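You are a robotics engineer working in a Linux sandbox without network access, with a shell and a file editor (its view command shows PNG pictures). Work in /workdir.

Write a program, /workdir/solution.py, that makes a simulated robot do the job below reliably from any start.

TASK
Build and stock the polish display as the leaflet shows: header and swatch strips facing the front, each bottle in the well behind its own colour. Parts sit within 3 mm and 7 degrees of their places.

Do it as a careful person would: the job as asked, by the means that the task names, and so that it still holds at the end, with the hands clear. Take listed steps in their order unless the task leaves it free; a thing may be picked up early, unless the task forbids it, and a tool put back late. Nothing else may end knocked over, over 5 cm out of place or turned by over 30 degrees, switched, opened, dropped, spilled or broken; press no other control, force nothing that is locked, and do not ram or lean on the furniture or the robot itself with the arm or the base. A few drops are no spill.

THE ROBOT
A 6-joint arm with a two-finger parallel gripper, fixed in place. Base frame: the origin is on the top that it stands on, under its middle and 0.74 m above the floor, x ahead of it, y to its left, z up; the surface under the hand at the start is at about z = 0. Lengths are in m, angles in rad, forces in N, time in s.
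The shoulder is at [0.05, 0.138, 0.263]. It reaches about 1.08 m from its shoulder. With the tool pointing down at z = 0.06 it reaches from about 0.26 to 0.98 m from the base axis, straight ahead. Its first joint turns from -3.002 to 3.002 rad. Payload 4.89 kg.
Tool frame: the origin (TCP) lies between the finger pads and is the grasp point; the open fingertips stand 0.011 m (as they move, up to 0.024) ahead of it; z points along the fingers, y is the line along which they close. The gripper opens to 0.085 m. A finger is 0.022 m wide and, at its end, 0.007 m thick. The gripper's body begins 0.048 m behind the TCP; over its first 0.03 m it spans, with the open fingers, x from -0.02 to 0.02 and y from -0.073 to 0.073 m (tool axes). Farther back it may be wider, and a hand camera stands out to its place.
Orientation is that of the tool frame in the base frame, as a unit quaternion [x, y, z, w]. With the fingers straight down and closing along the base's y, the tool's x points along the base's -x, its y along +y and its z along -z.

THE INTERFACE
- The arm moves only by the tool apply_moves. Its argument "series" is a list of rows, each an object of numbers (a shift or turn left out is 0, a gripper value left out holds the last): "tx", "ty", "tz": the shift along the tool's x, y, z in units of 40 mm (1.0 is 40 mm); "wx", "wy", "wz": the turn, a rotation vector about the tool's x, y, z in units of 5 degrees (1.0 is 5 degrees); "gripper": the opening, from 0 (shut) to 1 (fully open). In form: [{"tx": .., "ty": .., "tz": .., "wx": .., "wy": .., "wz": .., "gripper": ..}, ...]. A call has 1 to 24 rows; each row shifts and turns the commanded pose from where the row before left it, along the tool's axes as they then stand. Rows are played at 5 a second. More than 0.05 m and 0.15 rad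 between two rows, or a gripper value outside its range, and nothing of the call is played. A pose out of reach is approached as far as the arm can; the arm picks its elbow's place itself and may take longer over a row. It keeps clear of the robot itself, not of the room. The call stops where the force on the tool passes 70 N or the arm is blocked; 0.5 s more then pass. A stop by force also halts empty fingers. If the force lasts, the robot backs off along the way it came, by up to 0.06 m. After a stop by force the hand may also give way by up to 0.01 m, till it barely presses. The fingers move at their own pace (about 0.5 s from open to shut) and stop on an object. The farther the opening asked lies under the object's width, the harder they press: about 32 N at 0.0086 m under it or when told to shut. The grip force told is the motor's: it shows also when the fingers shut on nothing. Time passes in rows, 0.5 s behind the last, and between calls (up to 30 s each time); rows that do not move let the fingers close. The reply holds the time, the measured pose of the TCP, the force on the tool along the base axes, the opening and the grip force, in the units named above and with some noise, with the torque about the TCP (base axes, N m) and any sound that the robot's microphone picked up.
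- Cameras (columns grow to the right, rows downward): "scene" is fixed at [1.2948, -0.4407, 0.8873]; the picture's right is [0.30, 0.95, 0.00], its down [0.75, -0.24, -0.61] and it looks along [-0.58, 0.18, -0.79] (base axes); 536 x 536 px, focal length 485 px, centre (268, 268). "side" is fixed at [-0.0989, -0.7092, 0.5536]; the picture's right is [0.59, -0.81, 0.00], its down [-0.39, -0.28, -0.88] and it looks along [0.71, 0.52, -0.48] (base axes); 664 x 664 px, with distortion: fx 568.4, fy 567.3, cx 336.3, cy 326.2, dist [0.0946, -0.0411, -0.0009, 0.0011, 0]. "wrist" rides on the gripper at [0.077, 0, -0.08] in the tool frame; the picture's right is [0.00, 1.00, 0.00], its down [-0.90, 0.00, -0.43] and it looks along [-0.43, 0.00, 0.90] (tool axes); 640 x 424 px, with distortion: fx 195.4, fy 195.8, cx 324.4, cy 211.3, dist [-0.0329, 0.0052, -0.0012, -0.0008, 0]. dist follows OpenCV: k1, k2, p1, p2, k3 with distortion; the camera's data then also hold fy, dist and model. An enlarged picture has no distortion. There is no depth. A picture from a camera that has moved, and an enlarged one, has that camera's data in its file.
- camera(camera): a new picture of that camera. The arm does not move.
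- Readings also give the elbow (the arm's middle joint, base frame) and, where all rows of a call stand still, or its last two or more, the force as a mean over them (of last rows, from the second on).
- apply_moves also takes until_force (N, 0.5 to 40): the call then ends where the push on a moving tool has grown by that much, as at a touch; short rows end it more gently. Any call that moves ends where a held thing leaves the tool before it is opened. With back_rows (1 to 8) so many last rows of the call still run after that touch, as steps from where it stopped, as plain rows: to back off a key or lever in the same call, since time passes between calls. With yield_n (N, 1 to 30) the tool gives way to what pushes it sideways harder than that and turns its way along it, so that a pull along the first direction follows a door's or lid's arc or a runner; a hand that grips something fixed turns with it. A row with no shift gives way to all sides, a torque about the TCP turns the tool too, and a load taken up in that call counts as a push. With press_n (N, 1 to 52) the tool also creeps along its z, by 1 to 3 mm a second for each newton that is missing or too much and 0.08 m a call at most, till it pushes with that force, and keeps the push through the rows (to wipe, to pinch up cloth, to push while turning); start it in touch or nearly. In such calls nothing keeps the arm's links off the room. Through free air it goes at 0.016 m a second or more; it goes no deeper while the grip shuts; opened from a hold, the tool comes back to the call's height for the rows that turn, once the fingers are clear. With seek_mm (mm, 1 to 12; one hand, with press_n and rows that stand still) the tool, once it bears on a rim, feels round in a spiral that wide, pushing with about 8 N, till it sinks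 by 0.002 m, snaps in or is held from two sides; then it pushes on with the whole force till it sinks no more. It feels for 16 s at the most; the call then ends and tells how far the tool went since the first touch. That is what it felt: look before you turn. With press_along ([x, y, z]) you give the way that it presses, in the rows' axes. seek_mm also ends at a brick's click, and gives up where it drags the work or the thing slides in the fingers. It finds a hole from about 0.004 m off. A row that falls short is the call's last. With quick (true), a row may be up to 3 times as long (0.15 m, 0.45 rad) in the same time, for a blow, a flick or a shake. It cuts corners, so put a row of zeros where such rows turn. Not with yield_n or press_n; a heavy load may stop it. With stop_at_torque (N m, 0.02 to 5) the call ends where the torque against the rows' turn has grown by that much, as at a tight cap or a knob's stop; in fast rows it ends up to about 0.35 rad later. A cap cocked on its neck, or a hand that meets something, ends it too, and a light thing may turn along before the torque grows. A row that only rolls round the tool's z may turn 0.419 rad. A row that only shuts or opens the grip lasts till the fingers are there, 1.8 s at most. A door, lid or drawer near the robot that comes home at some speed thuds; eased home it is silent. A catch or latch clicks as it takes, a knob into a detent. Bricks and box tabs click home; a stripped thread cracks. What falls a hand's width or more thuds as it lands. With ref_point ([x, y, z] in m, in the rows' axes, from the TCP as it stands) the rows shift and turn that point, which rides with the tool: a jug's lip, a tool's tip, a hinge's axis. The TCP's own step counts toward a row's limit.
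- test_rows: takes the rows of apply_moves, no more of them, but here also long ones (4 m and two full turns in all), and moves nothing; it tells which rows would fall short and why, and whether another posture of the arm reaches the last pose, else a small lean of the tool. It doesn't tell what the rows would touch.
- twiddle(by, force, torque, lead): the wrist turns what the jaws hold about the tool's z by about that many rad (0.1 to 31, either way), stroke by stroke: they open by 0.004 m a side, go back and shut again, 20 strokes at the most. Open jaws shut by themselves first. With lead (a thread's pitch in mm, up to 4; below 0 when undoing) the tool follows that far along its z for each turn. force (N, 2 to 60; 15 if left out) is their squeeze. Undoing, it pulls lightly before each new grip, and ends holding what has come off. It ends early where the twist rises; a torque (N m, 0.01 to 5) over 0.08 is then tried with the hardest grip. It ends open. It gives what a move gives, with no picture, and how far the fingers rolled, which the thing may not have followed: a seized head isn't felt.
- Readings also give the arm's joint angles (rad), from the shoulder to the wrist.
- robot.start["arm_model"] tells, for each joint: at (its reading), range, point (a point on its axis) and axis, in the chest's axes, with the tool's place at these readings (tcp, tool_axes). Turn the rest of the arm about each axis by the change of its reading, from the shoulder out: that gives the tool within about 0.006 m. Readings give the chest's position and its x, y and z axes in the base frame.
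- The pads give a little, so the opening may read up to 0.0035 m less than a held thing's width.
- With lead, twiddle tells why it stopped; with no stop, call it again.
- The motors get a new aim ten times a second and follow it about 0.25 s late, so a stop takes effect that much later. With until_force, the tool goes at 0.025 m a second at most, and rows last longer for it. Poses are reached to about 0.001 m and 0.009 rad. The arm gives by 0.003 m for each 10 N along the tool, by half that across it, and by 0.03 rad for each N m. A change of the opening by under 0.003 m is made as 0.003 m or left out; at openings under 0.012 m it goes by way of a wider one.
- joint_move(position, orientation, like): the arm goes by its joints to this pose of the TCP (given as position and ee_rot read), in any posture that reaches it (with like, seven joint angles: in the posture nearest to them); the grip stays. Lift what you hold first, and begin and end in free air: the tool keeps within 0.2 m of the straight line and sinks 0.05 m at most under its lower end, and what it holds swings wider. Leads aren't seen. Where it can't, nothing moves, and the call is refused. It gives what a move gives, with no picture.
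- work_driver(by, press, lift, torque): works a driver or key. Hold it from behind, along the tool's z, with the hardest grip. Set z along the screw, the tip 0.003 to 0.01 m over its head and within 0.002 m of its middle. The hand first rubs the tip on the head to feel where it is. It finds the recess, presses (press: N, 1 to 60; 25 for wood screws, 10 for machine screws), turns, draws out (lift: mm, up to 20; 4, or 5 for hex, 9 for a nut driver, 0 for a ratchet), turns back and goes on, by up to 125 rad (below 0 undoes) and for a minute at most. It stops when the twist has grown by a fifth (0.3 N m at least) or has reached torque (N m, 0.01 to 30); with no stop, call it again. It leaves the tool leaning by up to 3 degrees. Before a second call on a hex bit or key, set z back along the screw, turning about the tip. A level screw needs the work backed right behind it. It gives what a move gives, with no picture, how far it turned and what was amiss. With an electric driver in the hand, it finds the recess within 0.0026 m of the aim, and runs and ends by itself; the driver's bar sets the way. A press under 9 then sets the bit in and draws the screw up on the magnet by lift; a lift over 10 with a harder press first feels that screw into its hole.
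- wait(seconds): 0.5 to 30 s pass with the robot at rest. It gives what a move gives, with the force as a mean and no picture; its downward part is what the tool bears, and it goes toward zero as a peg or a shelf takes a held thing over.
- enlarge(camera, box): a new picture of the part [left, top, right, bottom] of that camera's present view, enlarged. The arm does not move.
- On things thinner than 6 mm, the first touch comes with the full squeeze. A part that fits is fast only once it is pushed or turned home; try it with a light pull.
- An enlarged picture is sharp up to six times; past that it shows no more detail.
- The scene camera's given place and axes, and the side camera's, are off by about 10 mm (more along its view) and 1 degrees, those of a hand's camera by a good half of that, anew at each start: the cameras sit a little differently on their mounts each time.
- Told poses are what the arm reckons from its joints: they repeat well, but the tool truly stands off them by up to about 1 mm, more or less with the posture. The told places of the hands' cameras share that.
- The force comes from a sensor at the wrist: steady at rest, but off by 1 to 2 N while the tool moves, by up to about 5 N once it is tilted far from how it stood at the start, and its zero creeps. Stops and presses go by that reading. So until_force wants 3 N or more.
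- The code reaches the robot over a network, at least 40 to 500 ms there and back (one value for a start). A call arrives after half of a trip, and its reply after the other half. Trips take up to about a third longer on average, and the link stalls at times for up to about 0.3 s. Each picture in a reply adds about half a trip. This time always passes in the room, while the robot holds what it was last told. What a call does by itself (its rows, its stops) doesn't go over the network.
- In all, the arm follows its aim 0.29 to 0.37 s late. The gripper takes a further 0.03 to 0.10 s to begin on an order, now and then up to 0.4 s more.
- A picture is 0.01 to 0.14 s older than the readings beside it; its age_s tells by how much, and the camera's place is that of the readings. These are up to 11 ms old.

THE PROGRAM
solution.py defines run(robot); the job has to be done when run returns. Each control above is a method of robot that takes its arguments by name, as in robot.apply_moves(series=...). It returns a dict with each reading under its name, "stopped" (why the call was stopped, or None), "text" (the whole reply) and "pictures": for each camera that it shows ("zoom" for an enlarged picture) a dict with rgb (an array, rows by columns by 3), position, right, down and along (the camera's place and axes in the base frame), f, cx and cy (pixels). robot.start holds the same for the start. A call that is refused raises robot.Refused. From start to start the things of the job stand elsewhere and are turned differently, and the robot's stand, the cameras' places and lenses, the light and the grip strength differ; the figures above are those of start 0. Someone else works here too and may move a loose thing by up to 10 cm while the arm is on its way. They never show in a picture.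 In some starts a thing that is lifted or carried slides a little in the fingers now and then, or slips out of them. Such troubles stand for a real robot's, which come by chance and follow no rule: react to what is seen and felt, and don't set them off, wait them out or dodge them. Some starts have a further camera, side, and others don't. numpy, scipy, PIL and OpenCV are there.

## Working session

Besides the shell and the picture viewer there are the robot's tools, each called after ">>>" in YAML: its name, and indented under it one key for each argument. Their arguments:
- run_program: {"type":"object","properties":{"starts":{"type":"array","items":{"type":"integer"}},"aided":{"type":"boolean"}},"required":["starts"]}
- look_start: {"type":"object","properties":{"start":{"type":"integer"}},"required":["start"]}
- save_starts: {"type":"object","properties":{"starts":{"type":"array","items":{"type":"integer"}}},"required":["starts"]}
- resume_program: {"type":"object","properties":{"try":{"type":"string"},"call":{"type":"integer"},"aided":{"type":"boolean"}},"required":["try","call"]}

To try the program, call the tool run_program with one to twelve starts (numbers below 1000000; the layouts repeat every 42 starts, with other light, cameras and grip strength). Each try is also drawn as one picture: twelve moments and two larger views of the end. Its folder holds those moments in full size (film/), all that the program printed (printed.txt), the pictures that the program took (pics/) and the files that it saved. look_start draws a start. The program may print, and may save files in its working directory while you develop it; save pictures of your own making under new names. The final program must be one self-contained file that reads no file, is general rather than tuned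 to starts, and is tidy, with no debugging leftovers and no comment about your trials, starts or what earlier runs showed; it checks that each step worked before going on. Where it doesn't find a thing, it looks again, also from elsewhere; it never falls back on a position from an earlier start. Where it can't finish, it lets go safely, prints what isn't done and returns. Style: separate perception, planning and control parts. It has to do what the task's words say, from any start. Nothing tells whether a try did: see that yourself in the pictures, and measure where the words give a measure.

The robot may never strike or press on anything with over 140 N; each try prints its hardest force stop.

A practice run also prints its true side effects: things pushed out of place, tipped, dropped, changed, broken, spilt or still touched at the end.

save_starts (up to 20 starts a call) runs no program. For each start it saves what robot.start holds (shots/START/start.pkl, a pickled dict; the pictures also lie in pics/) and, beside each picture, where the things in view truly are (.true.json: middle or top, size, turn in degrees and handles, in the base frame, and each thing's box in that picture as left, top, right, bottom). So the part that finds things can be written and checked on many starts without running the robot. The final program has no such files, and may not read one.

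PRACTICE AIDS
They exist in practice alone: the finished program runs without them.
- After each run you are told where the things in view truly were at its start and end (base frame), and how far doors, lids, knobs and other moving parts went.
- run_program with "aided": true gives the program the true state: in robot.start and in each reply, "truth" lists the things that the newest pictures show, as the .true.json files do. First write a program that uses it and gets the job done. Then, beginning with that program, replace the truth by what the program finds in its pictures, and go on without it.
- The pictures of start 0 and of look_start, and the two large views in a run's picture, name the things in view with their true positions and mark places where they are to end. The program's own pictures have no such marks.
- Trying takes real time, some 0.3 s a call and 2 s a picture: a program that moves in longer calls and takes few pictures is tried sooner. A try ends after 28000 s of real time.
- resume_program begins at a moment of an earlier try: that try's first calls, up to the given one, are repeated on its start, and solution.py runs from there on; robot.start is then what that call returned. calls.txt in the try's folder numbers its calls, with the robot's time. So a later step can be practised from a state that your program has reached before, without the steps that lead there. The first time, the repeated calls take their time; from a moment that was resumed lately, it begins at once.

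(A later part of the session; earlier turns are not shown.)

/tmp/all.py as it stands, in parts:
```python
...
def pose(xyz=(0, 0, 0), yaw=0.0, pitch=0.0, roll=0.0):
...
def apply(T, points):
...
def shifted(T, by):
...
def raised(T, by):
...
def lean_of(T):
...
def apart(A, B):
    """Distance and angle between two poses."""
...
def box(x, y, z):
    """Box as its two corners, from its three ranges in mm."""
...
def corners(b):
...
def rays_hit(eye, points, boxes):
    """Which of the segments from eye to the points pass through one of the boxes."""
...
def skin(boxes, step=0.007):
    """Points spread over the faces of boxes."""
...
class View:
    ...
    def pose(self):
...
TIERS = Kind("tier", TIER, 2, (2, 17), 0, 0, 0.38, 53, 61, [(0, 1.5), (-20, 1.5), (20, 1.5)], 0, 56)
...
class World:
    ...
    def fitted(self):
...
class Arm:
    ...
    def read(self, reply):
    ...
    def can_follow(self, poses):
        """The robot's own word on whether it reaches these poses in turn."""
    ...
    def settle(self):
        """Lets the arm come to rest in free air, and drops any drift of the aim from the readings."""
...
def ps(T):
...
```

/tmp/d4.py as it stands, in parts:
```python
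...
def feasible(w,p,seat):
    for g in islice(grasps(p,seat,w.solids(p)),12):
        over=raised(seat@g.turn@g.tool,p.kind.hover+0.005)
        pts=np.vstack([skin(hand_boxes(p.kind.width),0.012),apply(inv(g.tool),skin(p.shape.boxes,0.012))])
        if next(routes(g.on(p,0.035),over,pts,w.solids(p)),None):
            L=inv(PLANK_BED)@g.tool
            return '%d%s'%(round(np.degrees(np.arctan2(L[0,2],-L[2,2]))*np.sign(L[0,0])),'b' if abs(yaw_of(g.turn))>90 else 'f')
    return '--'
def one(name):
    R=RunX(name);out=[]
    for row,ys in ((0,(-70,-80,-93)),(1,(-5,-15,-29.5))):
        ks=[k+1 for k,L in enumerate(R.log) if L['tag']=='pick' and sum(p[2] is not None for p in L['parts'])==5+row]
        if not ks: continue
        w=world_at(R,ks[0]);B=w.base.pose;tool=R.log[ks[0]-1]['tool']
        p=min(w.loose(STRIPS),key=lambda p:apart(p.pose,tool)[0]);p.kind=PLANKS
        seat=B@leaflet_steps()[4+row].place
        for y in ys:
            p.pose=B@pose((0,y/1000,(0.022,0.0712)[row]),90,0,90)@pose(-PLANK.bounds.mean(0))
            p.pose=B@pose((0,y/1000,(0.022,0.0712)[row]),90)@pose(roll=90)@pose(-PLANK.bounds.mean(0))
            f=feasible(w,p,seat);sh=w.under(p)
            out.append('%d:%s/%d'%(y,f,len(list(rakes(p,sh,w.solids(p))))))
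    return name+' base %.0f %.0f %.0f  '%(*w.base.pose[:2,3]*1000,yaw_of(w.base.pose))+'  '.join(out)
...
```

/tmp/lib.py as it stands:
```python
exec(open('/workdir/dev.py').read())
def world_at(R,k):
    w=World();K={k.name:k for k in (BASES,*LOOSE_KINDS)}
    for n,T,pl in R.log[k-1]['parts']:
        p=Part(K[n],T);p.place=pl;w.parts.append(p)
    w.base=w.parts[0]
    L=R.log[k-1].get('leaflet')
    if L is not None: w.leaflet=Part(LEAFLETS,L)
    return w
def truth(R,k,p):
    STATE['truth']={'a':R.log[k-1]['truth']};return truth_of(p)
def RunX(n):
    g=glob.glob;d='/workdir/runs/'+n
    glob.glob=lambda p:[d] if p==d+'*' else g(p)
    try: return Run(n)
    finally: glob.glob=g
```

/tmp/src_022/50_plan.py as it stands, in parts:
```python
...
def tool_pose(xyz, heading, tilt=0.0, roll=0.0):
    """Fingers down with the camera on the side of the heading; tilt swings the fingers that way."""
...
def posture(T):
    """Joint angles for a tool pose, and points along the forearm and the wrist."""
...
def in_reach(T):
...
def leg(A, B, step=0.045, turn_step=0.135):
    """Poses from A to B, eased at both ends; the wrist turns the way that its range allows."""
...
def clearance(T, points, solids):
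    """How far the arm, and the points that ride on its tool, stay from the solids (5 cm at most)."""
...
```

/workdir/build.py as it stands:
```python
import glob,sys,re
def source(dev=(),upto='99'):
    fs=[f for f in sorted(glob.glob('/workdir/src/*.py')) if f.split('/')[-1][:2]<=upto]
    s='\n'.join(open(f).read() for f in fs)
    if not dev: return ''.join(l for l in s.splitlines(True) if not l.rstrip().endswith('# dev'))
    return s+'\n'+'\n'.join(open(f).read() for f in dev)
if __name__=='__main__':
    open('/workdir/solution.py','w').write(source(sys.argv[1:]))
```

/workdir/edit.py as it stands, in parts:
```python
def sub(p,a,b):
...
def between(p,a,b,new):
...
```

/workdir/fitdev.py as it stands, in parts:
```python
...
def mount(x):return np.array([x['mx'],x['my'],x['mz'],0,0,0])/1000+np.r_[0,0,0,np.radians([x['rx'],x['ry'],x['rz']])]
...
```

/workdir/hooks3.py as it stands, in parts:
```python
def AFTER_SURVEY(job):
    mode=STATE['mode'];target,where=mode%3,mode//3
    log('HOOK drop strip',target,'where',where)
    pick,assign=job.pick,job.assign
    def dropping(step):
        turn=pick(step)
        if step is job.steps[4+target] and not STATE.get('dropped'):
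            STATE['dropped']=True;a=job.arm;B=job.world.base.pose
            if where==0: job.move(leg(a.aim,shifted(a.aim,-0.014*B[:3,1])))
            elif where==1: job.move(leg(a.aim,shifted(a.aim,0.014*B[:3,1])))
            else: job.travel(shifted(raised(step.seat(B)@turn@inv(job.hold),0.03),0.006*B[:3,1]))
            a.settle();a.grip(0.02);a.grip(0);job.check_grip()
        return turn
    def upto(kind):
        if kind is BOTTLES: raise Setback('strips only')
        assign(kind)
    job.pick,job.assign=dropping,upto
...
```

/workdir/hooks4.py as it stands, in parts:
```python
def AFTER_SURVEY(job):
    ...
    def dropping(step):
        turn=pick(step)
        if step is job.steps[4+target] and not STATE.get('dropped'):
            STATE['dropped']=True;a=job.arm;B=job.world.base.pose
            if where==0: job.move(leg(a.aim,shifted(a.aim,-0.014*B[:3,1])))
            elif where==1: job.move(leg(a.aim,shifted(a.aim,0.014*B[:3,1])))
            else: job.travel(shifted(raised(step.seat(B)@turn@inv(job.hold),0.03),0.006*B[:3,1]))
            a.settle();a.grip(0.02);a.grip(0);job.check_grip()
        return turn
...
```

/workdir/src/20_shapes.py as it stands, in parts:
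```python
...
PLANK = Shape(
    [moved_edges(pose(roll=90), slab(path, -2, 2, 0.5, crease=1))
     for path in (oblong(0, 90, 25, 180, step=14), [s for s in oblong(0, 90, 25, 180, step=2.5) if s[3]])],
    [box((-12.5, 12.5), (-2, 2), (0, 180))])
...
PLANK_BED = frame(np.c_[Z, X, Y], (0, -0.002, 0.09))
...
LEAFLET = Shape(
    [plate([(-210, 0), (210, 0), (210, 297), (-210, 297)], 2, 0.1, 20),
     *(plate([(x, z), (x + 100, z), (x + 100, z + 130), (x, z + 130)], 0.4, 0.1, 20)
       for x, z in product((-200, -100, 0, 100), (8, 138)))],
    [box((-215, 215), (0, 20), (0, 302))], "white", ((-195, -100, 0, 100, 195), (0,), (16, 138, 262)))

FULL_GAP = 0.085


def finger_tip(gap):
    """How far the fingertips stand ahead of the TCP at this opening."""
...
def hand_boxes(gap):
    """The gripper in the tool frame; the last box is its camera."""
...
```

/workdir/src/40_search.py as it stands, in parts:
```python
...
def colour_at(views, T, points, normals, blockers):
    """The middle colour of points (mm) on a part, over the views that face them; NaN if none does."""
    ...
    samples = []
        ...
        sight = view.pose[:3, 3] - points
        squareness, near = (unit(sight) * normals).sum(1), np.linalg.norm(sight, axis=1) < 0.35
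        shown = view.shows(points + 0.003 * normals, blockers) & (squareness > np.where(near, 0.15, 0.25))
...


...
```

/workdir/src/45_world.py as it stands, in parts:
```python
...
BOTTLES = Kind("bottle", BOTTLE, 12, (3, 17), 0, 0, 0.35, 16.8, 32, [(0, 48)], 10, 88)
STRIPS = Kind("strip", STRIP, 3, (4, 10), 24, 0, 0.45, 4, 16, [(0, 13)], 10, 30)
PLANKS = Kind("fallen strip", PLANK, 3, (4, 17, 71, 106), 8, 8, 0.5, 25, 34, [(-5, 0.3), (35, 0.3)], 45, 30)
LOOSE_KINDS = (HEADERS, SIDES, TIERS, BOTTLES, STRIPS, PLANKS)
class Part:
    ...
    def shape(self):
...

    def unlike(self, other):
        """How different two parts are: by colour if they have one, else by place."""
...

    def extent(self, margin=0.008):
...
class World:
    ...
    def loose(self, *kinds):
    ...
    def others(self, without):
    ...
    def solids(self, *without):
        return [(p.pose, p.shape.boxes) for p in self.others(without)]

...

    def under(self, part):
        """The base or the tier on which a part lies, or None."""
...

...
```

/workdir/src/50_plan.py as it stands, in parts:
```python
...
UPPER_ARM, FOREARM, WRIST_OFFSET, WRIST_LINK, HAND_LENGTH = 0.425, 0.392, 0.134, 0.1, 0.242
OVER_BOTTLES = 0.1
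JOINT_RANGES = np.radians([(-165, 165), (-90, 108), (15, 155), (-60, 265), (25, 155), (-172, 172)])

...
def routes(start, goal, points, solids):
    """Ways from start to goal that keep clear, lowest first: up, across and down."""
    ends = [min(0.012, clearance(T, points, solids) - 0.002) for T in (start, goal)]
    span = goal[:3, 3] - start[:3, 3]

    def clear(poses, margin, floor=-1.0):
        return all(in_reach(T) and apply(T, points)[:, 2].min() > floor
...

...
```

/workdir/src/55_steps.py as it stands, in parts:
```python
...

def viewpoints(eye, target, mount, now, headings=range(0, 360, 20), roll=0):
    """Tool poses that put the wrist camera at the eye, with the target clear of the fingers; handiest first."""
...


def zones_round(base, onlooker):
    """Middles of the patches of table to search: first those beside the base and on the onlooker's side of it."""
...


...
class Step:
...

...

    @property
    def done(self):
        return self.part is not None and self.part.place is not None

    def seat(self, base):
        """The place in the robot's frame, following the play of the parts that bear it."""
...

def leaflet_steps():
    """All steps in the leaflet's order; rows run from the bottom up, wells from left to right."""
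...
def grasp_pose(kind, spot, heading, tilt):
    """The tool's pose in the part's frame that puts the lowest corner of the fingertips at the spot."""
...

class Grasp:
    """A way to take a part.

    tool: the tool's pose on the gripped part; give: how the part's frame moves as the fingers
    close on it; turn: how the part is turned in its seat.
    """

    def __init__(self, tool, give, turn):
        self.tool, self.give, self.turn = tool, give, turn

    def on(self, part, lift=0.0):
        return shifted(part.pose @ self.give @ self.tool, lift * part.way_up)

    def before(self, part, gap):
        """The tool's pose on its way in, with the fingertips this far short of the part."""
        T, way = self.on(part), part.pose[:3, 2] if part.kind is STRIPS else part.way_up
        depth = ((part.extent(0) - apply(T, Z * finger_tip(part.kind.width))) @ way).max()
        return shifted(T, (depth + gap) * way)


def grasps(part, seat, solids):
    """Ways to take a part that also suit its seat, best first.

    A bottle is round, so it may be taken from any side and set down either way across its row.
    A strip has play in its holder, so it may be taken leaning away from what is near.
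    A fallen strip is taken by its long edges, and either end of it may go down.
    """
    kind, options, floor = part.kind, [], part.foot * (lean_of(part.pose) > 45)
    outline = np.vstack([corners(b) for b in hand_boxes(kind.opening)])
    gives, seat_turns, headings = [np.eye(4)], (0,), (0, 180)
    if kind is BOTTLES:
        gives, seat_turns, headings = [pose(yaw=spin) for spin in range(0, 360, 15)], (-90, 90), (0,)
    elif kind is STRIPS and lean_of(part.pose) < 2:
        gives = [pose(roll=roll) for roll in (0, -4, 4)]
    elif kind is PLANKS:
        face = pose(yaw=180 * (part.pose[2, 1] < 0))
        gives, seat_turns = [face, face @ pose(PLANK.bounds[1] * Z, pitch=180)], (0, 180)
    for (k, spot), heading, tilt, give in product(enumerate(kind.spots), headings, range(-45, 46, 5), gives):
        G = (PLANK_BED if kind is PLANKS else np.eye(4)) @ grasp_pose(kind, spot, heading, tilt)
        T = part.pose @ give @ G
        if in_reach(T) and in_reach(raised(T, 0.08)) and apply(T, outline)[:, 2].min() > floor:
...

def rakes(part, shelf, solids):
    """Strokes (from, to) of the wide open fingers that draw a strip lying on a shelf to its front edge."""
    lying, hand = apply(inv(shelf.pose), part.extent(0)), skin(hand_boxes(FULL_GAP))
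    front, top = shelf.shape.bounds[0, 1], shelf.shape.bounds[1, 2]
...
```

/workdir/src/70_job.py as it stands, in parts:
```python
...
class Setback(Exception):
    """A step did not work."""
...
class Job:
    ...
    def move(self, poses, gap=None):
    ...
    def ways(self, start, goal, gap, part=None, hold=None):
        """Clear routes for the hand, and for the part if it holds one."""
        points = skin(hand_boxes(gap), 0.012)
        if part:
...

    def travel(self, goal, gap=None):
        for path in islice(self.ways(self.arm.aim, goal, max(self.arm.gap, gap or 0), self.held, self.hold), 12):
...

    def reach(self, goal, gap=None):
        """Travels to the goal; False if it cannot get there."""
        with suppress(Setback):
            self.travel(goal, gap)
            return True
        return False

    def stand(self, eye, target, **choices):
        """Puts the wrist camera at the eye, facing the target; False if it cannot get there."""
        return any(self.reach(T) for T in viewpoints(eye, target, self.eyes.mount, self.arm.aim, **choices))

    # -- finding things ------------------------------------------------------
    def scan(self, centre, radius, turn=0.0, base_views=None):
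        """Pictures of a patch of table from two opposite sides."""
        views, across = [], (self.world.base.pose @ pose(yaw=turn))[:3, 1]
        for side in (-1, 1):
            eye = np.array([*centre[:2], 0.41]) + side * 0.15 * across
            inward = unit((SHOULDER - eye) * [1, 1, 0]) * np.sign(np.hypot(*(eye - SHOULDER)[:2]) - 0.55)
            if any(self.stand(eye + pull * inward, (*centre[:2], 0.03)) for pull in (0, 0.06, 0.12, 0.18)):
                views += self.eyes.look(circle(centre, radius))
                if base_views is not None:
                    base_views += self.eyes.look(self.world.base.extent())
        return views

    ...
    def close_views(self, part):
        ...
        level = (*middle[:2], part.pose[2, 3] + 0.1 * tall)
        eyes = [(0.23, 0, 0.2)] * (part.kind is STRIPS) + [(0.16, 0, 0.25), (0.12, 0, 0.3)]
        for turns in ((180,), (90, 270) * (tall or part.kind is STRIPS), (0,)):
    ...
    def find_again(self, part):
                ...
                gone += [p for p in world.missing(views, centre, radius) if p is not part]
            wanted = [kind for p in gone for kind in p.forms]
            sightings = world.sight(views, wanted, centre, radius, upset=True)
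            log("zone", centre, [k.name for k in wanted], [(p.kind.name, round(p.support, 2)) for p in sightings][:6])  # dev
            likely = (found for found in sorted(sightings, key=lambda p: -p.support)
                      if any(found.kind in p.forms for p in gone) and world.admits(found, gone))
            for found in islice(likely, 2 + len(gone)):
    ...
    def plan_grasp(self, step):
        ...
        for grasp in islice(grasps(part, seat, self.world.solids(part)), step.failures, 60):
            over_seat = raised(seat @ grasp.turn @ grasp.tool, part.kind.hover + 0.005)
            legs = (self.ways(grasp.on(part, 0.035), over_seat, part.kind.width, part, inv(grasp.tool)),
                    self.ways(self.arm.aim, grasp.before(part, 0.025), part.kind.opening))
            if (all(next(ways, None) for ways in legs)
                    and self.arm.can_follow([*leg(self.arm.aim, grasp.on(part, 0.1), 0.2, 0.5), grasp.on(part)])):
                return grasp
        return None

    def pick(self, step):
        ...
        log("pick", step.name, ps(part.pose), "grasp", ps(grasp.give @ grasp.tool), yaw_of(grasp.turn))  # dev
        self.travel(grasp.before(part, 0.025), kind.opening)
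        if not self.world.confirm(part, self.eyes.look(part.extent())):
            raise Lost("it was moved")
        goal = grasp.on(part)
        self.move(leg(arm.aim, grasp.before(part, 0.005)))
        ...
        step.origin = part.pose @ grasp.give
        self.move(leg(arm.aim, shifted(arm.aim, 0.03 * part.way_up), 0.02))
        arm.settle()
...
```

View /tmp/m.png

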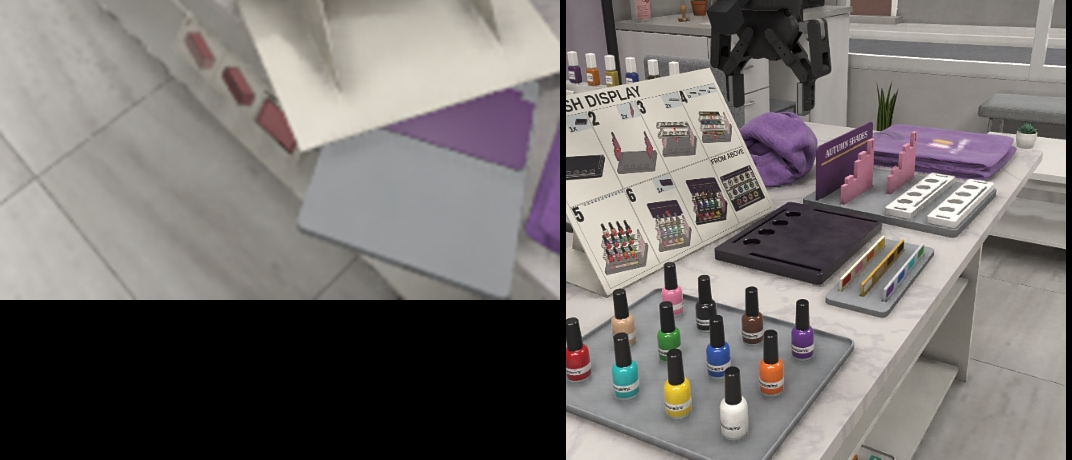

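```bash
cd /workdir && grep -v "part \|  print\|  cam \|  play\|in hand\|    truth" runs/024_start29/log.txt | sed -n '/pick bottom strip/,$p' | cut -c1-170 | head -70; grep -l "raked\|plank" runs/024*/log.txt
```

```text
 276 #76 pick bottom strip (632.8 -352.9 3.1 | 1.3 -0.1 0.9) grasp (-4.3 0.0 39.3 | 0.0 -10.0 180.0) 0.0
 283 #77   confirm strip (0.3 0.1 -0.0 | -0.0 -0.0 -1.2) 0.78
 301 #82   display (-0.4 -0.7 0.1 | 0.2 -0.0 0.0) 0.43
 309 #84   down (0.3 0.4 -0.3 | -0.0 -0.4 0.1) [ 0.3 -0.3  0.2] [-0.05, -0.01, -0.05] stopped in row 14:
 313 #86   display (0.1 0.0 -0.0 | -0.2 -0.0 0.0) 0.43
 313 #88   seated (0.2 0.2 -0.3 | -0.1 0.1 -0.2) 0.65 [-0.05  0.45  0.27]
 313 #88 pick middle strip (634.7 -422.8 2.7 | 1.2 -0.1 -3.9) grasp (-4.3 0.0 39.3 | 0.0 -10.0 180.0) 0.0
 325 #89   confirm strip (-0.2 -0.6 0.0 | 0.0 0.0 -1.9) 0.81
 332 #89     TRUTH tilt silver swatch strip [0.635, -0.42, 0.046] 1.0 6
 343 #94   display (-0.1 0.3 0.1 | 0.1 -0.0 0.0) 0.5
 350 #96   down (-1.0 -0.7 -0.3 | 0.0 0.1 -0.4) [-3.   1.  10.2] [0.0, 0.07, -0.01] 
 354 #98   display (-0.1 -0.2 0.0 | 0.1 -0.0 0.0) 0.49
 354 #100   seated (-0.5 -0.5 -0.2 | -0.4 0.1 -1.3) 0.56 [0.   0.53 1.32]
 354 #100 pick top strip (633.7 -387.3 3.1 | 1.2 -0.1 0.0) grasp (-4.3 0.0 39.3 | 0.0 -10.0 180.0) 0.0
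 365 #101   confirm strip (-1.6 0.5 -0.0 | -1.5 -0.0 -0.0) 0.2
 365 #101 SETBACK top strip it was moved (629.9 -387.4 78.1 | 1.5 -10.1 179.9) 0.016
 373 #103   confirm strip (0.4 0.2 0.2 | 0.4 -0.0 -2.0) 0.27
 373 #103 zone [ 0.63 -0.39  0.  ] ['strip', 'fallen strip'] [('strip', 0.64), ('strip', 0.51), ('strip', 0.51), ('strip', 0.46)]
 391 #105 zone [ 0.63 -0.39  0.  ] ['strip', 'fallen strip'] [('strip', 0.51), ('strip', 0.51), ('strip', 0.51), ('strip', 0.45), ('fallen strip', 0.52)]
 425 #110   study strip (633.7 -392.1 3.6 | 1.6 0.0 -29.9) 0.5133 True [-0.41 -0.59 -1.3 ]
 425 #110   found again strip (633.7 -392.1 3.6 | 1.6 0.0 -29.9) 0.51 [-0.41 -0.59 -1.3 ] [-0.99 -1.15 -1.72]
 425 #110   seated (21.6 167.3 -91.9 | 176.2 0.0 -29.8) 0.64 [-90.86 187.47 176.37]
 425 #110 pick top strip (633.7 -392.1 3.6 | 1.6 0.0 -29.9) grasp (-4.3 0.0 39.3 | 0.0 -10.0 180.0) 0.0
 432 #111   confirm strip (0.4 -0.3 -0.0 | -0.0 -0.0 0.0) 0.75
 434 #111   touch (0.9 -2.7 -2.6 | -0.6 0.6 -2.8)
 436 #111 SETBACK top strip the fingers met something beside it (629.0 -352.8 71.8 | 6.5 -8.6 149.5) 0.0156
 440 #111     TRUTH elsewhere display tier [0.64, -0.232, 0.104] -175.0 21
 440 #111     TRUTH tilt display tier [0.64, -0.232, 0.104] -175.0 21
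 440 #111     TRUTH tilt silver swatch strip [0.635, -0.171, 0.074] -175.0 8
 444 #113 zone [ 0.63 -0.39  0.  ] ['strip', 'fallen strip'] [('strip', 0.57), ('strip', 0.49), ('strip', 0.48)]
 471 #118   study strip (634.3 -392.6 3.3 | 1.6 -0.0 -28.4) 0.5458 True [-0.42 -0.59 -1.31]
 471 #118   found again strip (634.3 -392.6 3.3 | 1.6 -0.0 -28.4) 0.55 [-0.42 -0.59 -1.31] [-0.99 -1.15 -1.72]
 471 #118   seated (21.1 167.9 -92.1 | 176.2 -0.0 -28.3) 0.64 [-91.15 188.24 176.31]
 471 #118 pick top strip (634.3 -392.6 3.3 | 1.6 -0.0 -28.4) grasp (-4.3 0.0 39.3 | 0.0 -10.0 180.0) 0.0
 477 #119   confirm strip (0.4 -0.8 -0.0 | -0.0 -0.0 -1.6) 0.75
 499 #122   LOST at (639.4 -229.7 124.8 | -174.8 0.0 -0.1) 0.0 None
 502 #122 SETBACK top strip it is not in the fingers (644.1 -229.5 214.8 | -174.7 -10.0 179.7) 0.016
 515 #125   below (0.0 -0.0 0.0 | -0.0 0.0 -0.0) False 0.0
 526 #127   confirm strip (-0.9 1.7 -0.2 | -0.2 0.0 0.5) 0.18
 526 #127 zone [ 0.64 -0.23  0.12] ['strip', 'fallen strip'] [('strip', 0.78), ('strip', 0.7), ('strip', 0.66)]
 542 #129 zone [ 0.64 -0.23  0.12] ['strip', 'fallen strip'] [('strip', 0.77), ('strip', 0.67), ('strip', 0.53), ('strip', 0.52), ('strip', 0.51), ('strip', 0.49)]
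 576 #134   study strip (641.7 -341.9 7.5 | -178.4 -0.1 22.9) 0.248 False [nan nan nan]
 601 #139   study strip (633.9 -358.9 7.1 | -178.4 0.1 25.0) 0.3005 False [nan nan nan]
 610 #141 zone [ 0.65 -0.33 -0.  ] ['strip', 'fallen strip'] [('strip', 0.79), ('strip', 0.64), ('strip', 0.52), ('strip', 0.5), ('strip', 0.5), ('strip', 0.45)]
 649 #146   study strip (834.8 -239.2 12.6 | -95.4 -0.0 30.7) 0.2335 False [-0.53 -0.51 -0.47]
 670 #151   study strip (439.9 -295.6 3.8 | -90.1 0.1 -29.1) 0.2559 False [-0.48 -0.5  -0.5 ]
 679 #153 zone [ 0.97 -0.27 -0.  ] ['strip', 'fallen strip'] [('strip', 0.48)]
 706 #155 zone [ 0.32 -0.33 -0.  ] ['strip', 'fallen strip'] [('strip', 0.66), ('strip', 0.63), ('strip', 0.61), ('strip', 0.48), ('strip', 0.47), ('fallen strip', 0.58)]
 740 #160   study strip (439.0 -239.7 1.0 | 90.1 -0.1 -15.1) 0.2735 False [-0.54 -0.5  -0.47]
 759 #165   study strip (439.3 -339.0 1.0 | -90.2 -1.2 16.0) 0.2452 False [-0.43 -0.41 -0.39]
 769 #167 zone [ 0.62 -0.05 -0.  ] ['strip', 'fallen strip'] [('strip', 0.74), ('strip', 0.69), ('strip', 0.68), ('strip', 0.56), ('strip', 0.56), ('strip', 0.54)]
 802 #172   study strip (837.6 -212.6 12.9 | -95.4 -0.1 28.3) 0.2059 False [-0.27 -0.25 -0.24]
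 818 #174 zone [ 0.95  0.03 -0.  ] ['strip', 'fallen strip'] [('strip', 0.49)]
 854 #179   study strip (923.8 176.4 0.8 | -179.9 -0.2 -17.6) 0.1704 False [-0.66 -0.67 -0.65]
 868 #181 zone [ 0.29 -0.03 -0.  ] ['strip', 'fallen strip'] [('strip', 0.65), ('strip', 0.51), ('strip', 0.49)]
 905 #186   study strip (439.4 -228.8 0.8 | -89.3 1.9 19.6) 0.3265 False [-0.7  -0.68 -0.63]
 927 #191   study strip (500.1 -184.4 9.4 | 96.2 -2.5 -27.4) 0.2689 False [-0.38 -0.38 -0.36]
 943 #194   below (-0.7 11.0 5.5 | -0.3 -0.3 1.3) False 0.17
 955 #196   confirm strip (-0.3 1.8 -0.2 | -0.2 0.0 0.4) 0.18
 955 #196 zone [ 0.64 -0.23  0.12] ['strip', 'fallen strip'] [('strip', 0.82), ('strip', 0.69), ('strip', 0.66), ('fallen strip', 0.52)]
 972 #198 zone [ 0.64 -0.23  0.12] ['strip', 'fallen strip'] [('strip', 0.61), ('strip', 0.52), ('strip', 0.51), ('strip', 0.51), ('strip', 0.49), ('strip', 0.49)]
1006 #203   study strip (645.2 -341.7 7.5 | -178.4 -0.1 23.1) 0.2745 False [nan nan nan]
1014 #205 zone [ 0.65 -0.33 -0.  ] ['strip', 'fallen strip'] [('strip', 0.79), ('strip', 0.74), ('strip', 0.66), ('strip', 0.62), ('strip', 0.51), ('strip', 0.47)]
1051 #210   study strip (440.1 -290.0 3.0 | 89.9 -0.0 26.8) 0.2678 False [-0.59 -0.56 -0.52]
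1060 #212 zone [ 0.97 -0.27 -0.  ] ['strip', 'fallen strip'] [('strip', 0.49), ('strip', 0.46)]
1086 #214 zone [ 0.32 -0.33 -0.  ] ['strip', 'fallen strip'] [('strip', 0.68), ('strip', 0.62), ('strip', 0.47), ('strip', 0.46), ('strip', 0.46), ('strip', 0.45)]
1122 #219   study strip (506.1 -206.0 1.7 | 96.0 -1.6 -25.8) 0.2817 False [-0.31 -0.31 -0.3 ]
1131 #223   study fallen strip (516.6 -332.1 70.6 | -175.5 1.1 91.6) 0.1898 True None
1162 #228   study strip (182.9 -226.2 -1.5 | -89.8 -1.4 -16.9) 0.2671 False [-0.74 -0.71 -0.67]
1172 #230 zone [ 0.62 -0.05 -0.  ] ['strip', 'fallen strip'] [('strip', 0.88), ('strip', 0.68), ('strip', 0.62), ('strip', 0.58), ('strip', 0.53), ('strip', 0.51)]
```

```bash
cd /workdir && python - <<'E'
exec(open('edit.py').read())
J='src/70_job.py';S='src/55_steps.py';W='src/45_world.py';P='src/50_plan.py';H='src/20_shapes.py'
sub(H,'''(16, 138, 262)))

FULL_GAP''','''(16, 138, 262)))
LEAFLET_STAND = np.array([box((-215, 215), (0, 130), (0, 302))])

FULL_GAP''')
open('src/20_shapes.py','a').write('''

@lru_cache(maxsize=32)
def hand_skin(gap, step=0.007):
    return skin(hand_boxes(gap), step)
''')
sub(W,'''        return [(p.pose, p.shape.boxes) for p in self.others(without)]''','''        return [(p.pose, LEAFLET_STAND if p is self.leaflet else p.shape.boxes) for p in self.others(without)]''')
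between(W,'    @property\n    def way_up','    def unlike','')
sub(P,'''    ends = [min(0.012, clearance(T, points, solids) - 0.002) for T in (start, goal)]
''','''    ends = [min(0.012, clearance(T, points, solids) - 0.002) for T in (start, goal)]
    if ends[1] < -0.003:
        return
''')
between(S,'def viewpoints','def zones_round','''def viewpoints(eye, target, mount, now, solids, headings=range(0, 360, 20), roll=0):
    """Tool poses that put the wrist camera at the eye, with the target clear of the fingers; handiest first.

    They keep well clear of the solids, and high enough to pass over whatever else lies on the table.
    """
    sight, options, hand = np.subtract(target, eye), [], hand_skin(FULL_GAP, 0.012)
    for heading in headings:
        tilt = np.degrees(np.arctan2(sight @ pose(yaw=heading)[:3, 0], -sight[2])) + 7
        T = tool_pose(eye, heading, tilt, roll) @ pose(-mount[:3, 3])
        if in_reach(T) and apply(T, hand)[:, 2].min() > VIEW_FLOOR:
            options.append((abs(tilt) + 0.1 * np.degrees(abs(posture(T)[0][5] - posture(now)[0][5])), T))
    options.sort(key=lambda option: option[0])
    return islice((T for _, T in options if clearance(T, hand, solids) > 0.02), 4)


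''')
sub(P,'OVER_BOTTLES = 0.1\n','OVER_BOTTLES, VIEW_FLOOR = 0.1, 0.12\n')
between(S,'class Grasp','def rakes','''class Grasp:
    """A way to take a part.

    tool: the tool's pose on the gripped part; give: how the part's frame moves as the fingers
    close on it; turn: how the part is turned in its seat.
    """

    def __init__(self, part, tool, give):
        self.part, self.tool, self.give, self.turn = part, tool, give, None
        self.opening = part.kind.opening + round(0.05 * abs(give[1, 2]), 3) * (part.kind is STRIPS)

    def on(self, lift=0.0):
        """The tool's pose on the part, or with the part drawn out by so much."""
        T = self.part.pose @ self.give
        axis = T[:3, np.abs(T[2, :3]).argmax()]
        return shifted(T @ self.tool, lift * (axis * np.sign(axis[2]) if self.part.kind.lean else Z))

    def before(self, gap):
        """The tool's pose on its way in, with the fingertips this far short of the part."""
        part, T = self.part, self.on()
        way = (part.pose @ self.give)[:3, 2] if part.kind is STRIPS else (self.on(1) - T)[:3, 3]
        depth = ((part.extent(0) - apply(T, Z * finger_tip(part.kind.width))) @ way).max()
        return shifted(T, (depth + gap) * way)

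    def room(self, solids):
        """The least clearance of the open hand on its way in."""
        return min(clearance(T, hand_skin(self.opening), solids)
                   for T in (self.on(), self.before(0.005), self.before(0.025)))


def grasps(part, seat, solids):
    """Ways to take a part that also suit its seat, best first.

    A bottle is round, so it may be taken from any side and set down either way across its row.
    A strip has play in its holder: the fingers set it upright, or lean it away from what is near.
    A fallen strip is taken by its long edges, and either end of it may go down.
    """
    kind, options, floor = part.kind, [], part.foot * (lean_of(part.pose) > 60)
    outline = np.vstack([corners(b) for b in hand_boxes(kind.opening)])
    gives, seat_turns, headings, bed = [np.eye(4)], (0,), (0, 180), np.eye(4)
    if kind is BOTTLES:
        gives, seat_turns, headings = [pose(yaw=spin) for spin in range(0, 360, 15)], (-90, 90), (0,)
    elif kind is STRIPS and lean_of(part.pose) < 60:
        gives += [pose(roll=roll - np.degrees(np.arcsin(part.pose[2, 1]))) for roll in (0, -4, 4)]
    elif kind is PLANKS:
        face = pose(yaw=180 * (part.pose[2, 1] < 0))
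        gives, seat_turns, bed = [face, face @ pose(PLANK.bounds[1] * Z, pitch=180)], (0, 180), PLANK_BED
    for (k, spot), heading, tilt, give in product(enumerate(kind.spots), headings, range(-45, 46, 5), gives):
        grasp = Grasp(part, bed @ grasp_pose(kind, spot, heading, tilt), give)
        T = grasp.on()
        if in_reach(T) and in_reach(raised(T, 0.08)) and apply(T, outline)[:, 2].min() > floor:
            q = posture(T)[0]
            strain = 40 * max(0, q[2] - 2.35) + 100 * max(0, 0.5 - q[2]) + 2 * abs(q[5]) * (kind is BOTTLES)
            strain += 5 * lean_of(part.pose @ give) * (kind is STRIPS)
            options.append((abs(tilt - kind.tilt) + max(0, -tilt) + 12 * k + strain, grasp))
    options.sort(key=lambda option: option[0])
    for margin, (_, grasp) in product((0.006, 0.002, -0.003), options):
        if grasp.turn is None and grasp.room(solids) > margin:
            seated = {turn: seat @ pose(yaw=turn) @ grasp.tool for turn in seat_turns}
            rooms = {turn: clearance(T, hand_skin(kind.opening), solids) for turn, T in seated.items()
                     if in_reach(T) and in_reach(raised(T, kind.hover))}
            if rooms and max(rooms.values()) > margin:
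                grasp.turn = pose(yaw=max(rooms, key=rooms.get))
                yield grasp


''')
sub(S,'''    lying, hand = apply(inv(shelf.pose), part.extent(0)), skin(hand_boxes(FULL_GAP))''','''    lying, hand = apply(inv(shelf.pose), part.extent(0)), hand_skin(FULL_GAP)''')
sub(J,'points = skin(hand_boxes(gap), 0.012)','points = hand_skin(gap, 0.012)')
between(J,'    def travel','    # -- finding','''    def reach(self, goal, gap=None):
        """Travels to the goal; False if there is no clear way."""
        for path in islice(self.ways(self.arm.aim, goal, max(self.arm.gap, gap or 0), self.held, self.hold), 12):
            if self.arm.can_follow(path):
                self.move(path, gap)
                self.arm.settle()
                return True
        return False

    def travel(self, goal, gap=None):
        if not self.reach(goal, gap):
            raise Setback("there is no clear way")

    def rise(self, height):
        self.move(leg(self.arm.aim, raised(self.arm.aim, height), 0.02))
        self.arm.settle()

    def stand(self, eye, target, **choices):
        """Puts the wrist camera at the eye, facing the target; False if it cannot get there or see it from there."""
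        poses = viewpoints(eye, target, self.eyes.mount, self.arm.aim, self.world.solids(self.held), **choices)
        return not self.world.screened(eye, target) and any(self.reach(T) for T in poses)

''')
sub(W,'''    def under(self, part):''','''    def screened(self, eye, target):
        """Whether the leaflet stands between the two points."""
        ends = apply(inv(self.leaflet.pose), [eye, target]) if self.leaflet else None
        return ends is not None and rays_hit(ends[0], ends[1:], LEAFLET.boxes)[0]

    def under(self, part):''')
sub(J,'eyes = [(0.23, 0, 0.2)] * (part.kind is STRIPS) + [(0.16, 0, 0.25), (0.12, 0, 0.3)]','eyes = [(0.26, 0, 0.235)] * (part.kind is STRIPS) + [(0.16, 0, 0.25), (0.12, 0, 0.3), (0.1, 0, 0.35)]')
sub('src/40_search.py','np.linalg.norm(sight, axis=1) < 0.35','np.linalg.norm(sight, axis=1) < 0.38')
between(J,'            over_seat = raised','        return None','''            over_seat = raised(seat @ grasp.turn @ grasp.tool, part.kind.hover + 0.005)
            legs = (self.ways(grasp.on(0.035), over_seat, part.kind.width, part, inv(grasp.tool)),
                    self.ways(self.arm.aim, grasp.before(0.025), grasp.opening))
            if (all(next(ways, None) for ways in legs)
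                    and self.arm.can_follow([*leg(self.arm.aim, grasp.on(0.1), 0.2, 0.5), grasp.on()])):
                return grasp
''')
sub(J,'self.travel(grasp.before(part, 0.025), kind.opening)','self.travel(grasp.before(0.025), grasp.opening)')
sub(J,'goal = grasp.on(part)','goal = grasp.on()')
sub(J,'grasp.before(part, ','grasp.before(')
sub(J,'shifted(arm.aim, 0.03 * part.way_up)','shifted(arm.aim, (grasp.on(0.03) - goal)[:3, 3])')
sub(J,'''            wanted = [kind for p in gone for kind in p.forms]
''','''            wanted = [kind for p in gone for kind in p.forms if k < 2 or kind is not STRIPS]
''')
sub(J,'sorted(sightings, key=lambda p: -p.support)\n','sorted(sightings, key=lambda p: -p.support - 0.2 * (p.kind is PLANKS))\n')
E
grep -n "way_up" src/*; cat > /tmp/d7.py <<'E'
exec(open('/tmp/lib.py').read())
from collections import defaultdict
from multiprocessing import Pool
def one(name):
    R=RunX(name);st=defaultdict(list);hand=hand_skin(FULL_GAP,0.012)
    for k,L in enumerate(R.log,1):
        if L['camera']!='wrist' or not L['parts']: continue
        w=world_at(R,k);held=w.parts[L['held']] if L['held'] else None
        if L['tag'] in('scan','survey','find_base','close_views','read_swatches'):
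            st[L['tag']].append((apply(L['tool'],hand)[:,2].min(),clearance(L['tool'],hand,w.solids(held))))
        if L['tag']=='line_up':
            pts=np.vstack([hand_skin(L['gap'],0.012),apply(L['hold'],skin(held.shape.boxes,0.012))])
            st['line_up '+held.kind.name].append((0,clearance(L['tool'],pts,w.solids(held))))
        if L['tag']=='pick' and not held:
            p=min(w.loose(*LOOSE_KINDS),key=lambda p:np.linalg.norm(apply(p.pose,p.shape.bounds.mean(0))[:2]-L['tool'][:2,3]))
            st['pick '+p.kind.name].append((0,clearance(L['tool'],hand_skin(L['gap'],0.012),w.solids())))
    return {t:np.min(v,0)*1000 for t,v in st.items()}
if __name__=='__main__':
    names=[d.split('/')[-1] for d in sorted(glob.glob('/workdir/runs/02[04]_*'))]
    with Pool(2) as P: rs=P.map(one,names)
    print([n[-2:] for n in names])
    for t in sorted({t for r in rs for t in r}):
        print(t,'z',min(r[t][0] for r in rs if t in r).round(),'clear',[int(r[t][1]) if t in r else None for r in rs])
E
OMP_NUM_THREADS=1 python /tmp/d7.py
```

```text
['13', '16', '18', '21', '25', '29', 't4', 't7', 't1', '13', '14', '17', '20', '29', '33', 't4']
close_views z 97.0 clear [41, 13, 14, 7, -15, 18, -26, 10, -2, -3, -8, 11, 17, -41, -62, 28]
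line_up bottle z 0.0 clear [16, 15, 17, 17, 16, 17, None, 17, 16, 17, 18, 17, 18, None, None, 17]
line_up header z 0.0 clear [16, 17, 17, 18, 17, 14, None, 18, 17, 16, 17, 16, 18, None, None, 17]
line_up side z 0.0 clear [21, 20, 21, 21, 21, 21, 21, 21, 21, 21, 21, 22, 21, 20, 21, 21]
line_up strip z 0.0 clear [21, 20, 20, 21, 20, 21, 20, 21, 21, 20, 21, 21, 21, 20, 20, 20]
line_up tier z 0.0 clear [19, 19, 20, 20, 19, 19, 18, 19, 18, 19, 18, 18, 20, 19, 19, 18]
pick bottle z 0.0 clear [24, 24, 23, 23, 23, 23, None, 19, 23, 24, 24, 23, 23, None, None, 23]
pick header z 0.0 clear [20, 21, 22, 22, 21, 23, None, 22, 22, 22, 21, 21, 21, None, None, 20]
pick side z 0.0 clear [37, 32, 34, 32, 32, 35, 38, 37, 33, 37, 36, 34, 33, 33, 35, 38]
pick strip z 0.0 clear [23, 17, 23, 23, 23, 23, 20, 23, 23, 23, 23, 23, 23, -2, 15, 23]
pick tier z 0.0 clear [20, 25, 23, 25, 25, 21, 21, 19, 20, 22, 17, 27, 24, 20, 21, 21]
read_swatches z 169.0 clear [50, 50, 50, 50, 50, -24, None, 50, 50, 50, 50, 50, 50, None, None, 50]
scan z 289.0 clear [50, 50, 50, 50, 50, 50, 50, 50, 50, 50, 50, 50, 50, 50, 50, 50]
survey z 119.0 clear [50, 47, 50, 50, 50, 50, 50, 50, 50, 50, 50, 50, 50, 50, 42, 50]
```

```bash
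cd /workdir && python - <<'E'
exec(open('edit.py').read())
S='src/55_steps.py';P='src/50_plan.py'
sub(P,'VIEW_FLOOR = 0.1, 0.12','VIEW_FLOOR = 0.1, 0.115')
sub(P,'if ends[1] < -0.003:','if ends[1] < 0:')
sub(S,'for T in (self.on(), self.before(0.005), self.before(0.025)))','for T in (self.on(0.003), self.before(0.005), self.before(0.025)))')
sub(S,'product((0.006, 0.002, -0.003), options)','product((0.006, 0.002, -0.003 * (kind is TIERS)), options)')
E
sed -i 's/g.on(p,0.035)/g.on(0.035)/; s/for s in (13,16,18,21,25,29,4,7)\]+.*/for s in (13,16,29,7)]+["022_start33","021_start11"]/; s/((0,(-70,-80,-93)),(1,(-5,-15,-29.5)))/((0,(-62,-70,-85,-90,-93)),(1,(-12,-18,-29.5)))/' /tmp/d4.py; OMP_NUM_THREADS=1 timeout 570 python -u /tmp/d4.py
cat > /tmp/d8.py <<'E'
exec(open('/tmp/lib.py').read())
R=RunX('024_start29');w=world_at(R,111);p=w.loose(STRIPS)[0];print(ps(p.pose));seat=w.base.pose@leaflet_steps()[6].place
t=time.time()
for g in islice(grasps(p,seat,w.solids(p)),3): print(ps(g.on()),ps(g.before(0.005)),g.opening,g.room(w.solids(p)),'%.1fs'%(time.time()-t))
for name in ('020_start29','024_start1','024_start17'):
  R=RunX(name);out=[]
  for k,L in enumerate(R.log,1):
    if L['tag']=='pick' and not L['held']:
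        w=world_at(R,k);p=min(w.loose(*LOOSE_KINDS),key=lambda p:np.linalg.norm(apply(p.pose,p.shape.bounds.mean(0))[:2]-L['tool'][:2,3]))
        st=leaflet_steps()[len(w.fitted())-1];t=time.time()
        g=next(grasps(p,w.base.pose@st.place,w.solids(p)),None)
        out.append('%s:%s/%.1f'%(p.kind.name[:2],g and '%.0f'%apart(g.before(0.025),L['tool'])[1],time.time()-t))
  print(*out)
E
python /tmp/d8.py
```

```text
020_start13 base 639 -216 6  -62:--/2  -70:--/4  -85:20b/5  -90:15b/0  -93:20b/0  -12:25b/0  -18:20b/5  -29:20b/0
020_start16 base 612 -247 8  -62:--/2  -70:--/4  -85:20b/5  -90:-15b/0  -93:30b/0  -12:20b/0  -18:15b/5  -29:20b/0
020_start29 base 636 -197 -175  -62:--/0  -70:--/0  -85:-15f/1  -90:-15f/0  -93:-15f/0  -12:25f/0  -18:20f/4  -29:20f/0
020_start7 base 693 -160 8  -62:--/2  -70:--/4  -85:20b/5  -90:-15b/0  -93:20b/0  -12:25b/0  -18:20b/5  -29:20b/0
022_start33 base 690 -270 -180  -62:--/0  -70:--/0  -85:-15f/1  -90:-15f/0  -93:-15f/0  -12:25f/0  -18:20f/3  -29:20f/0
021_start11 base 614 -154 -2  -62:--/2  -70:--/4  -85:20b/5  -90:15b/0  -93:20b/0  -12:25b/0  -18:20b/5  -29:20b/0
(633.7 -392.1 3.6 | 1.61 0.03 -29.94)
(629.5 -392.2 42.8 | 1.61 -9.97 180.00) (629.5 -392.2 55.6 | 1.61 -9.97 180.00) 0.041 0.05 2.0s
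(638.0 -391.9 42.8 | -178.39 -10.03 -180.00) (638.1 -391.9 55.6 | -178.39 -10.03 -180.00) 0.041 0.05 2.0s
(631.6 -392.1 42.2 | 1.61 -4.97 180.00) (631.6 -392.1 55.9 | 1.61 -4.97 180.00) 0.041 0.05 2.1s
si:0/0.5 si:180/0.0 ti:0/0.0 ti:0/0.0 st:2/2.2 st:8/1.6 st:1/1.9 bo:0/0.1 bo:0/0.2 bo:0/0.3 bo:0/0.2 bo:0/0.3 bo:0/0.2 bo:0/0.2 bo:0/0.2 bo:0/0.2 bo:0/0.2 bo:0/0.2 bo:0/0.2 bo:0/0.3 bo:0/0.2 bo:0/0.2 bo:0/0.3 bo:0/0.2 bo:0/0.2 he:0/0.0
si:5/0.5 si:0/0.0 ti:0/0.1 ti:0/0.0 st:4/2.3 st:0/2.1 st:1/1.8 st:3/1.9 bo:0/0.2 bo:0/0.2 bo:0/0.2 bo:0/0.3 bo:0/0.3 bo:0/0.2 bo:0/0.2 bo:0/0.2 bo:0/0.2 bo:0/0.2 bo:0/0.2 bo:0/0.2 bo:0/0.2 he:0/0.0
si:5/0.2 si:0/0.0 ti:0/0.1 ti:0/0.1 st:1/3.0 st:0/2.7 st:6/2.6 st:2/2.7 bo:0/0.1 bo:0/0.2 bo:0/0.3 bo:0/0.2 bo:0/0.3 bo:0/0.2 bo:0/0.2 bo:0/0.2 bo:0/0.3 bo:0/0.2 bo:0/0.2 bo:0/0.2 he:0/0.0
```

```bash
cd /workdir && grep -h "below" runs/024_start{4,13,20,17,1,14}/log.txt | cut -c1-90; python - <<'E'
s=open('/workdir/hooks3.py').read()
a=s.index("            if where==0");b=s.index("            a.settle()")
s=s[:a]+"""            S=step.seat(B)
            if where==0: job.move(leg(a.aim,raised(step.origin@pose(roll=(22,-22)[mode%2]),0.009)@inv(job.hold)))
            else: job.travel(S@pose((0,0.003,0.03),roll=-20*(1 if where==1 else 0.6))@turn@inv(job.hold))
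"""+s[b:]
s=s.replace("target,where=mode%3,mode//3","target,where=((0,1),(0,1),(0,2),(0,2),(1,1),(1,2),(2,1),(0,0),(1,0))[mode]")
open('/workdir/hooks4.py','w').write(s)
E
python build.py hooks.py hooks4.py && python -c "import solution"
```

```text
 340 #83   below (0.3 6.5 7.6 | -0.2 -0.1 0.1) True 0.81
 691 #184   below (0.1 -0.8 3.6 | -0.0 -0.1 0.9) True 0.48
 357 #95   below (0.5 6.6 8.3 | -0.2 -0.1 1.2) True 0.62
 161 #31   below (0.3 -0.4 0.4 | 0.3 0.0 0.5) True 0.54
 397 #86   below (1.1 5.5 6.8 | -0.5 -0.2 -0.3) True 0.74
 302 #82   below (-0.3 5.9 7.9 | -0.1 -0.2 0.1) True 0.78
 344 #83   below (-0.8 6.1 7.7 | 0.5 -0.1 -0.0) True 0.84
 831 #223   below (-0.7 -0.8 0.8 | 0.0 0.2 0.8) True 0.56
 422 #95   below (0.7 4.1 8.5 | 0.0 -0.2 -4.5) True 0.62
1159 #279   below (-0.0 0.9 -0.3 | -0.1 -0.0 2.8) True 0.73
```

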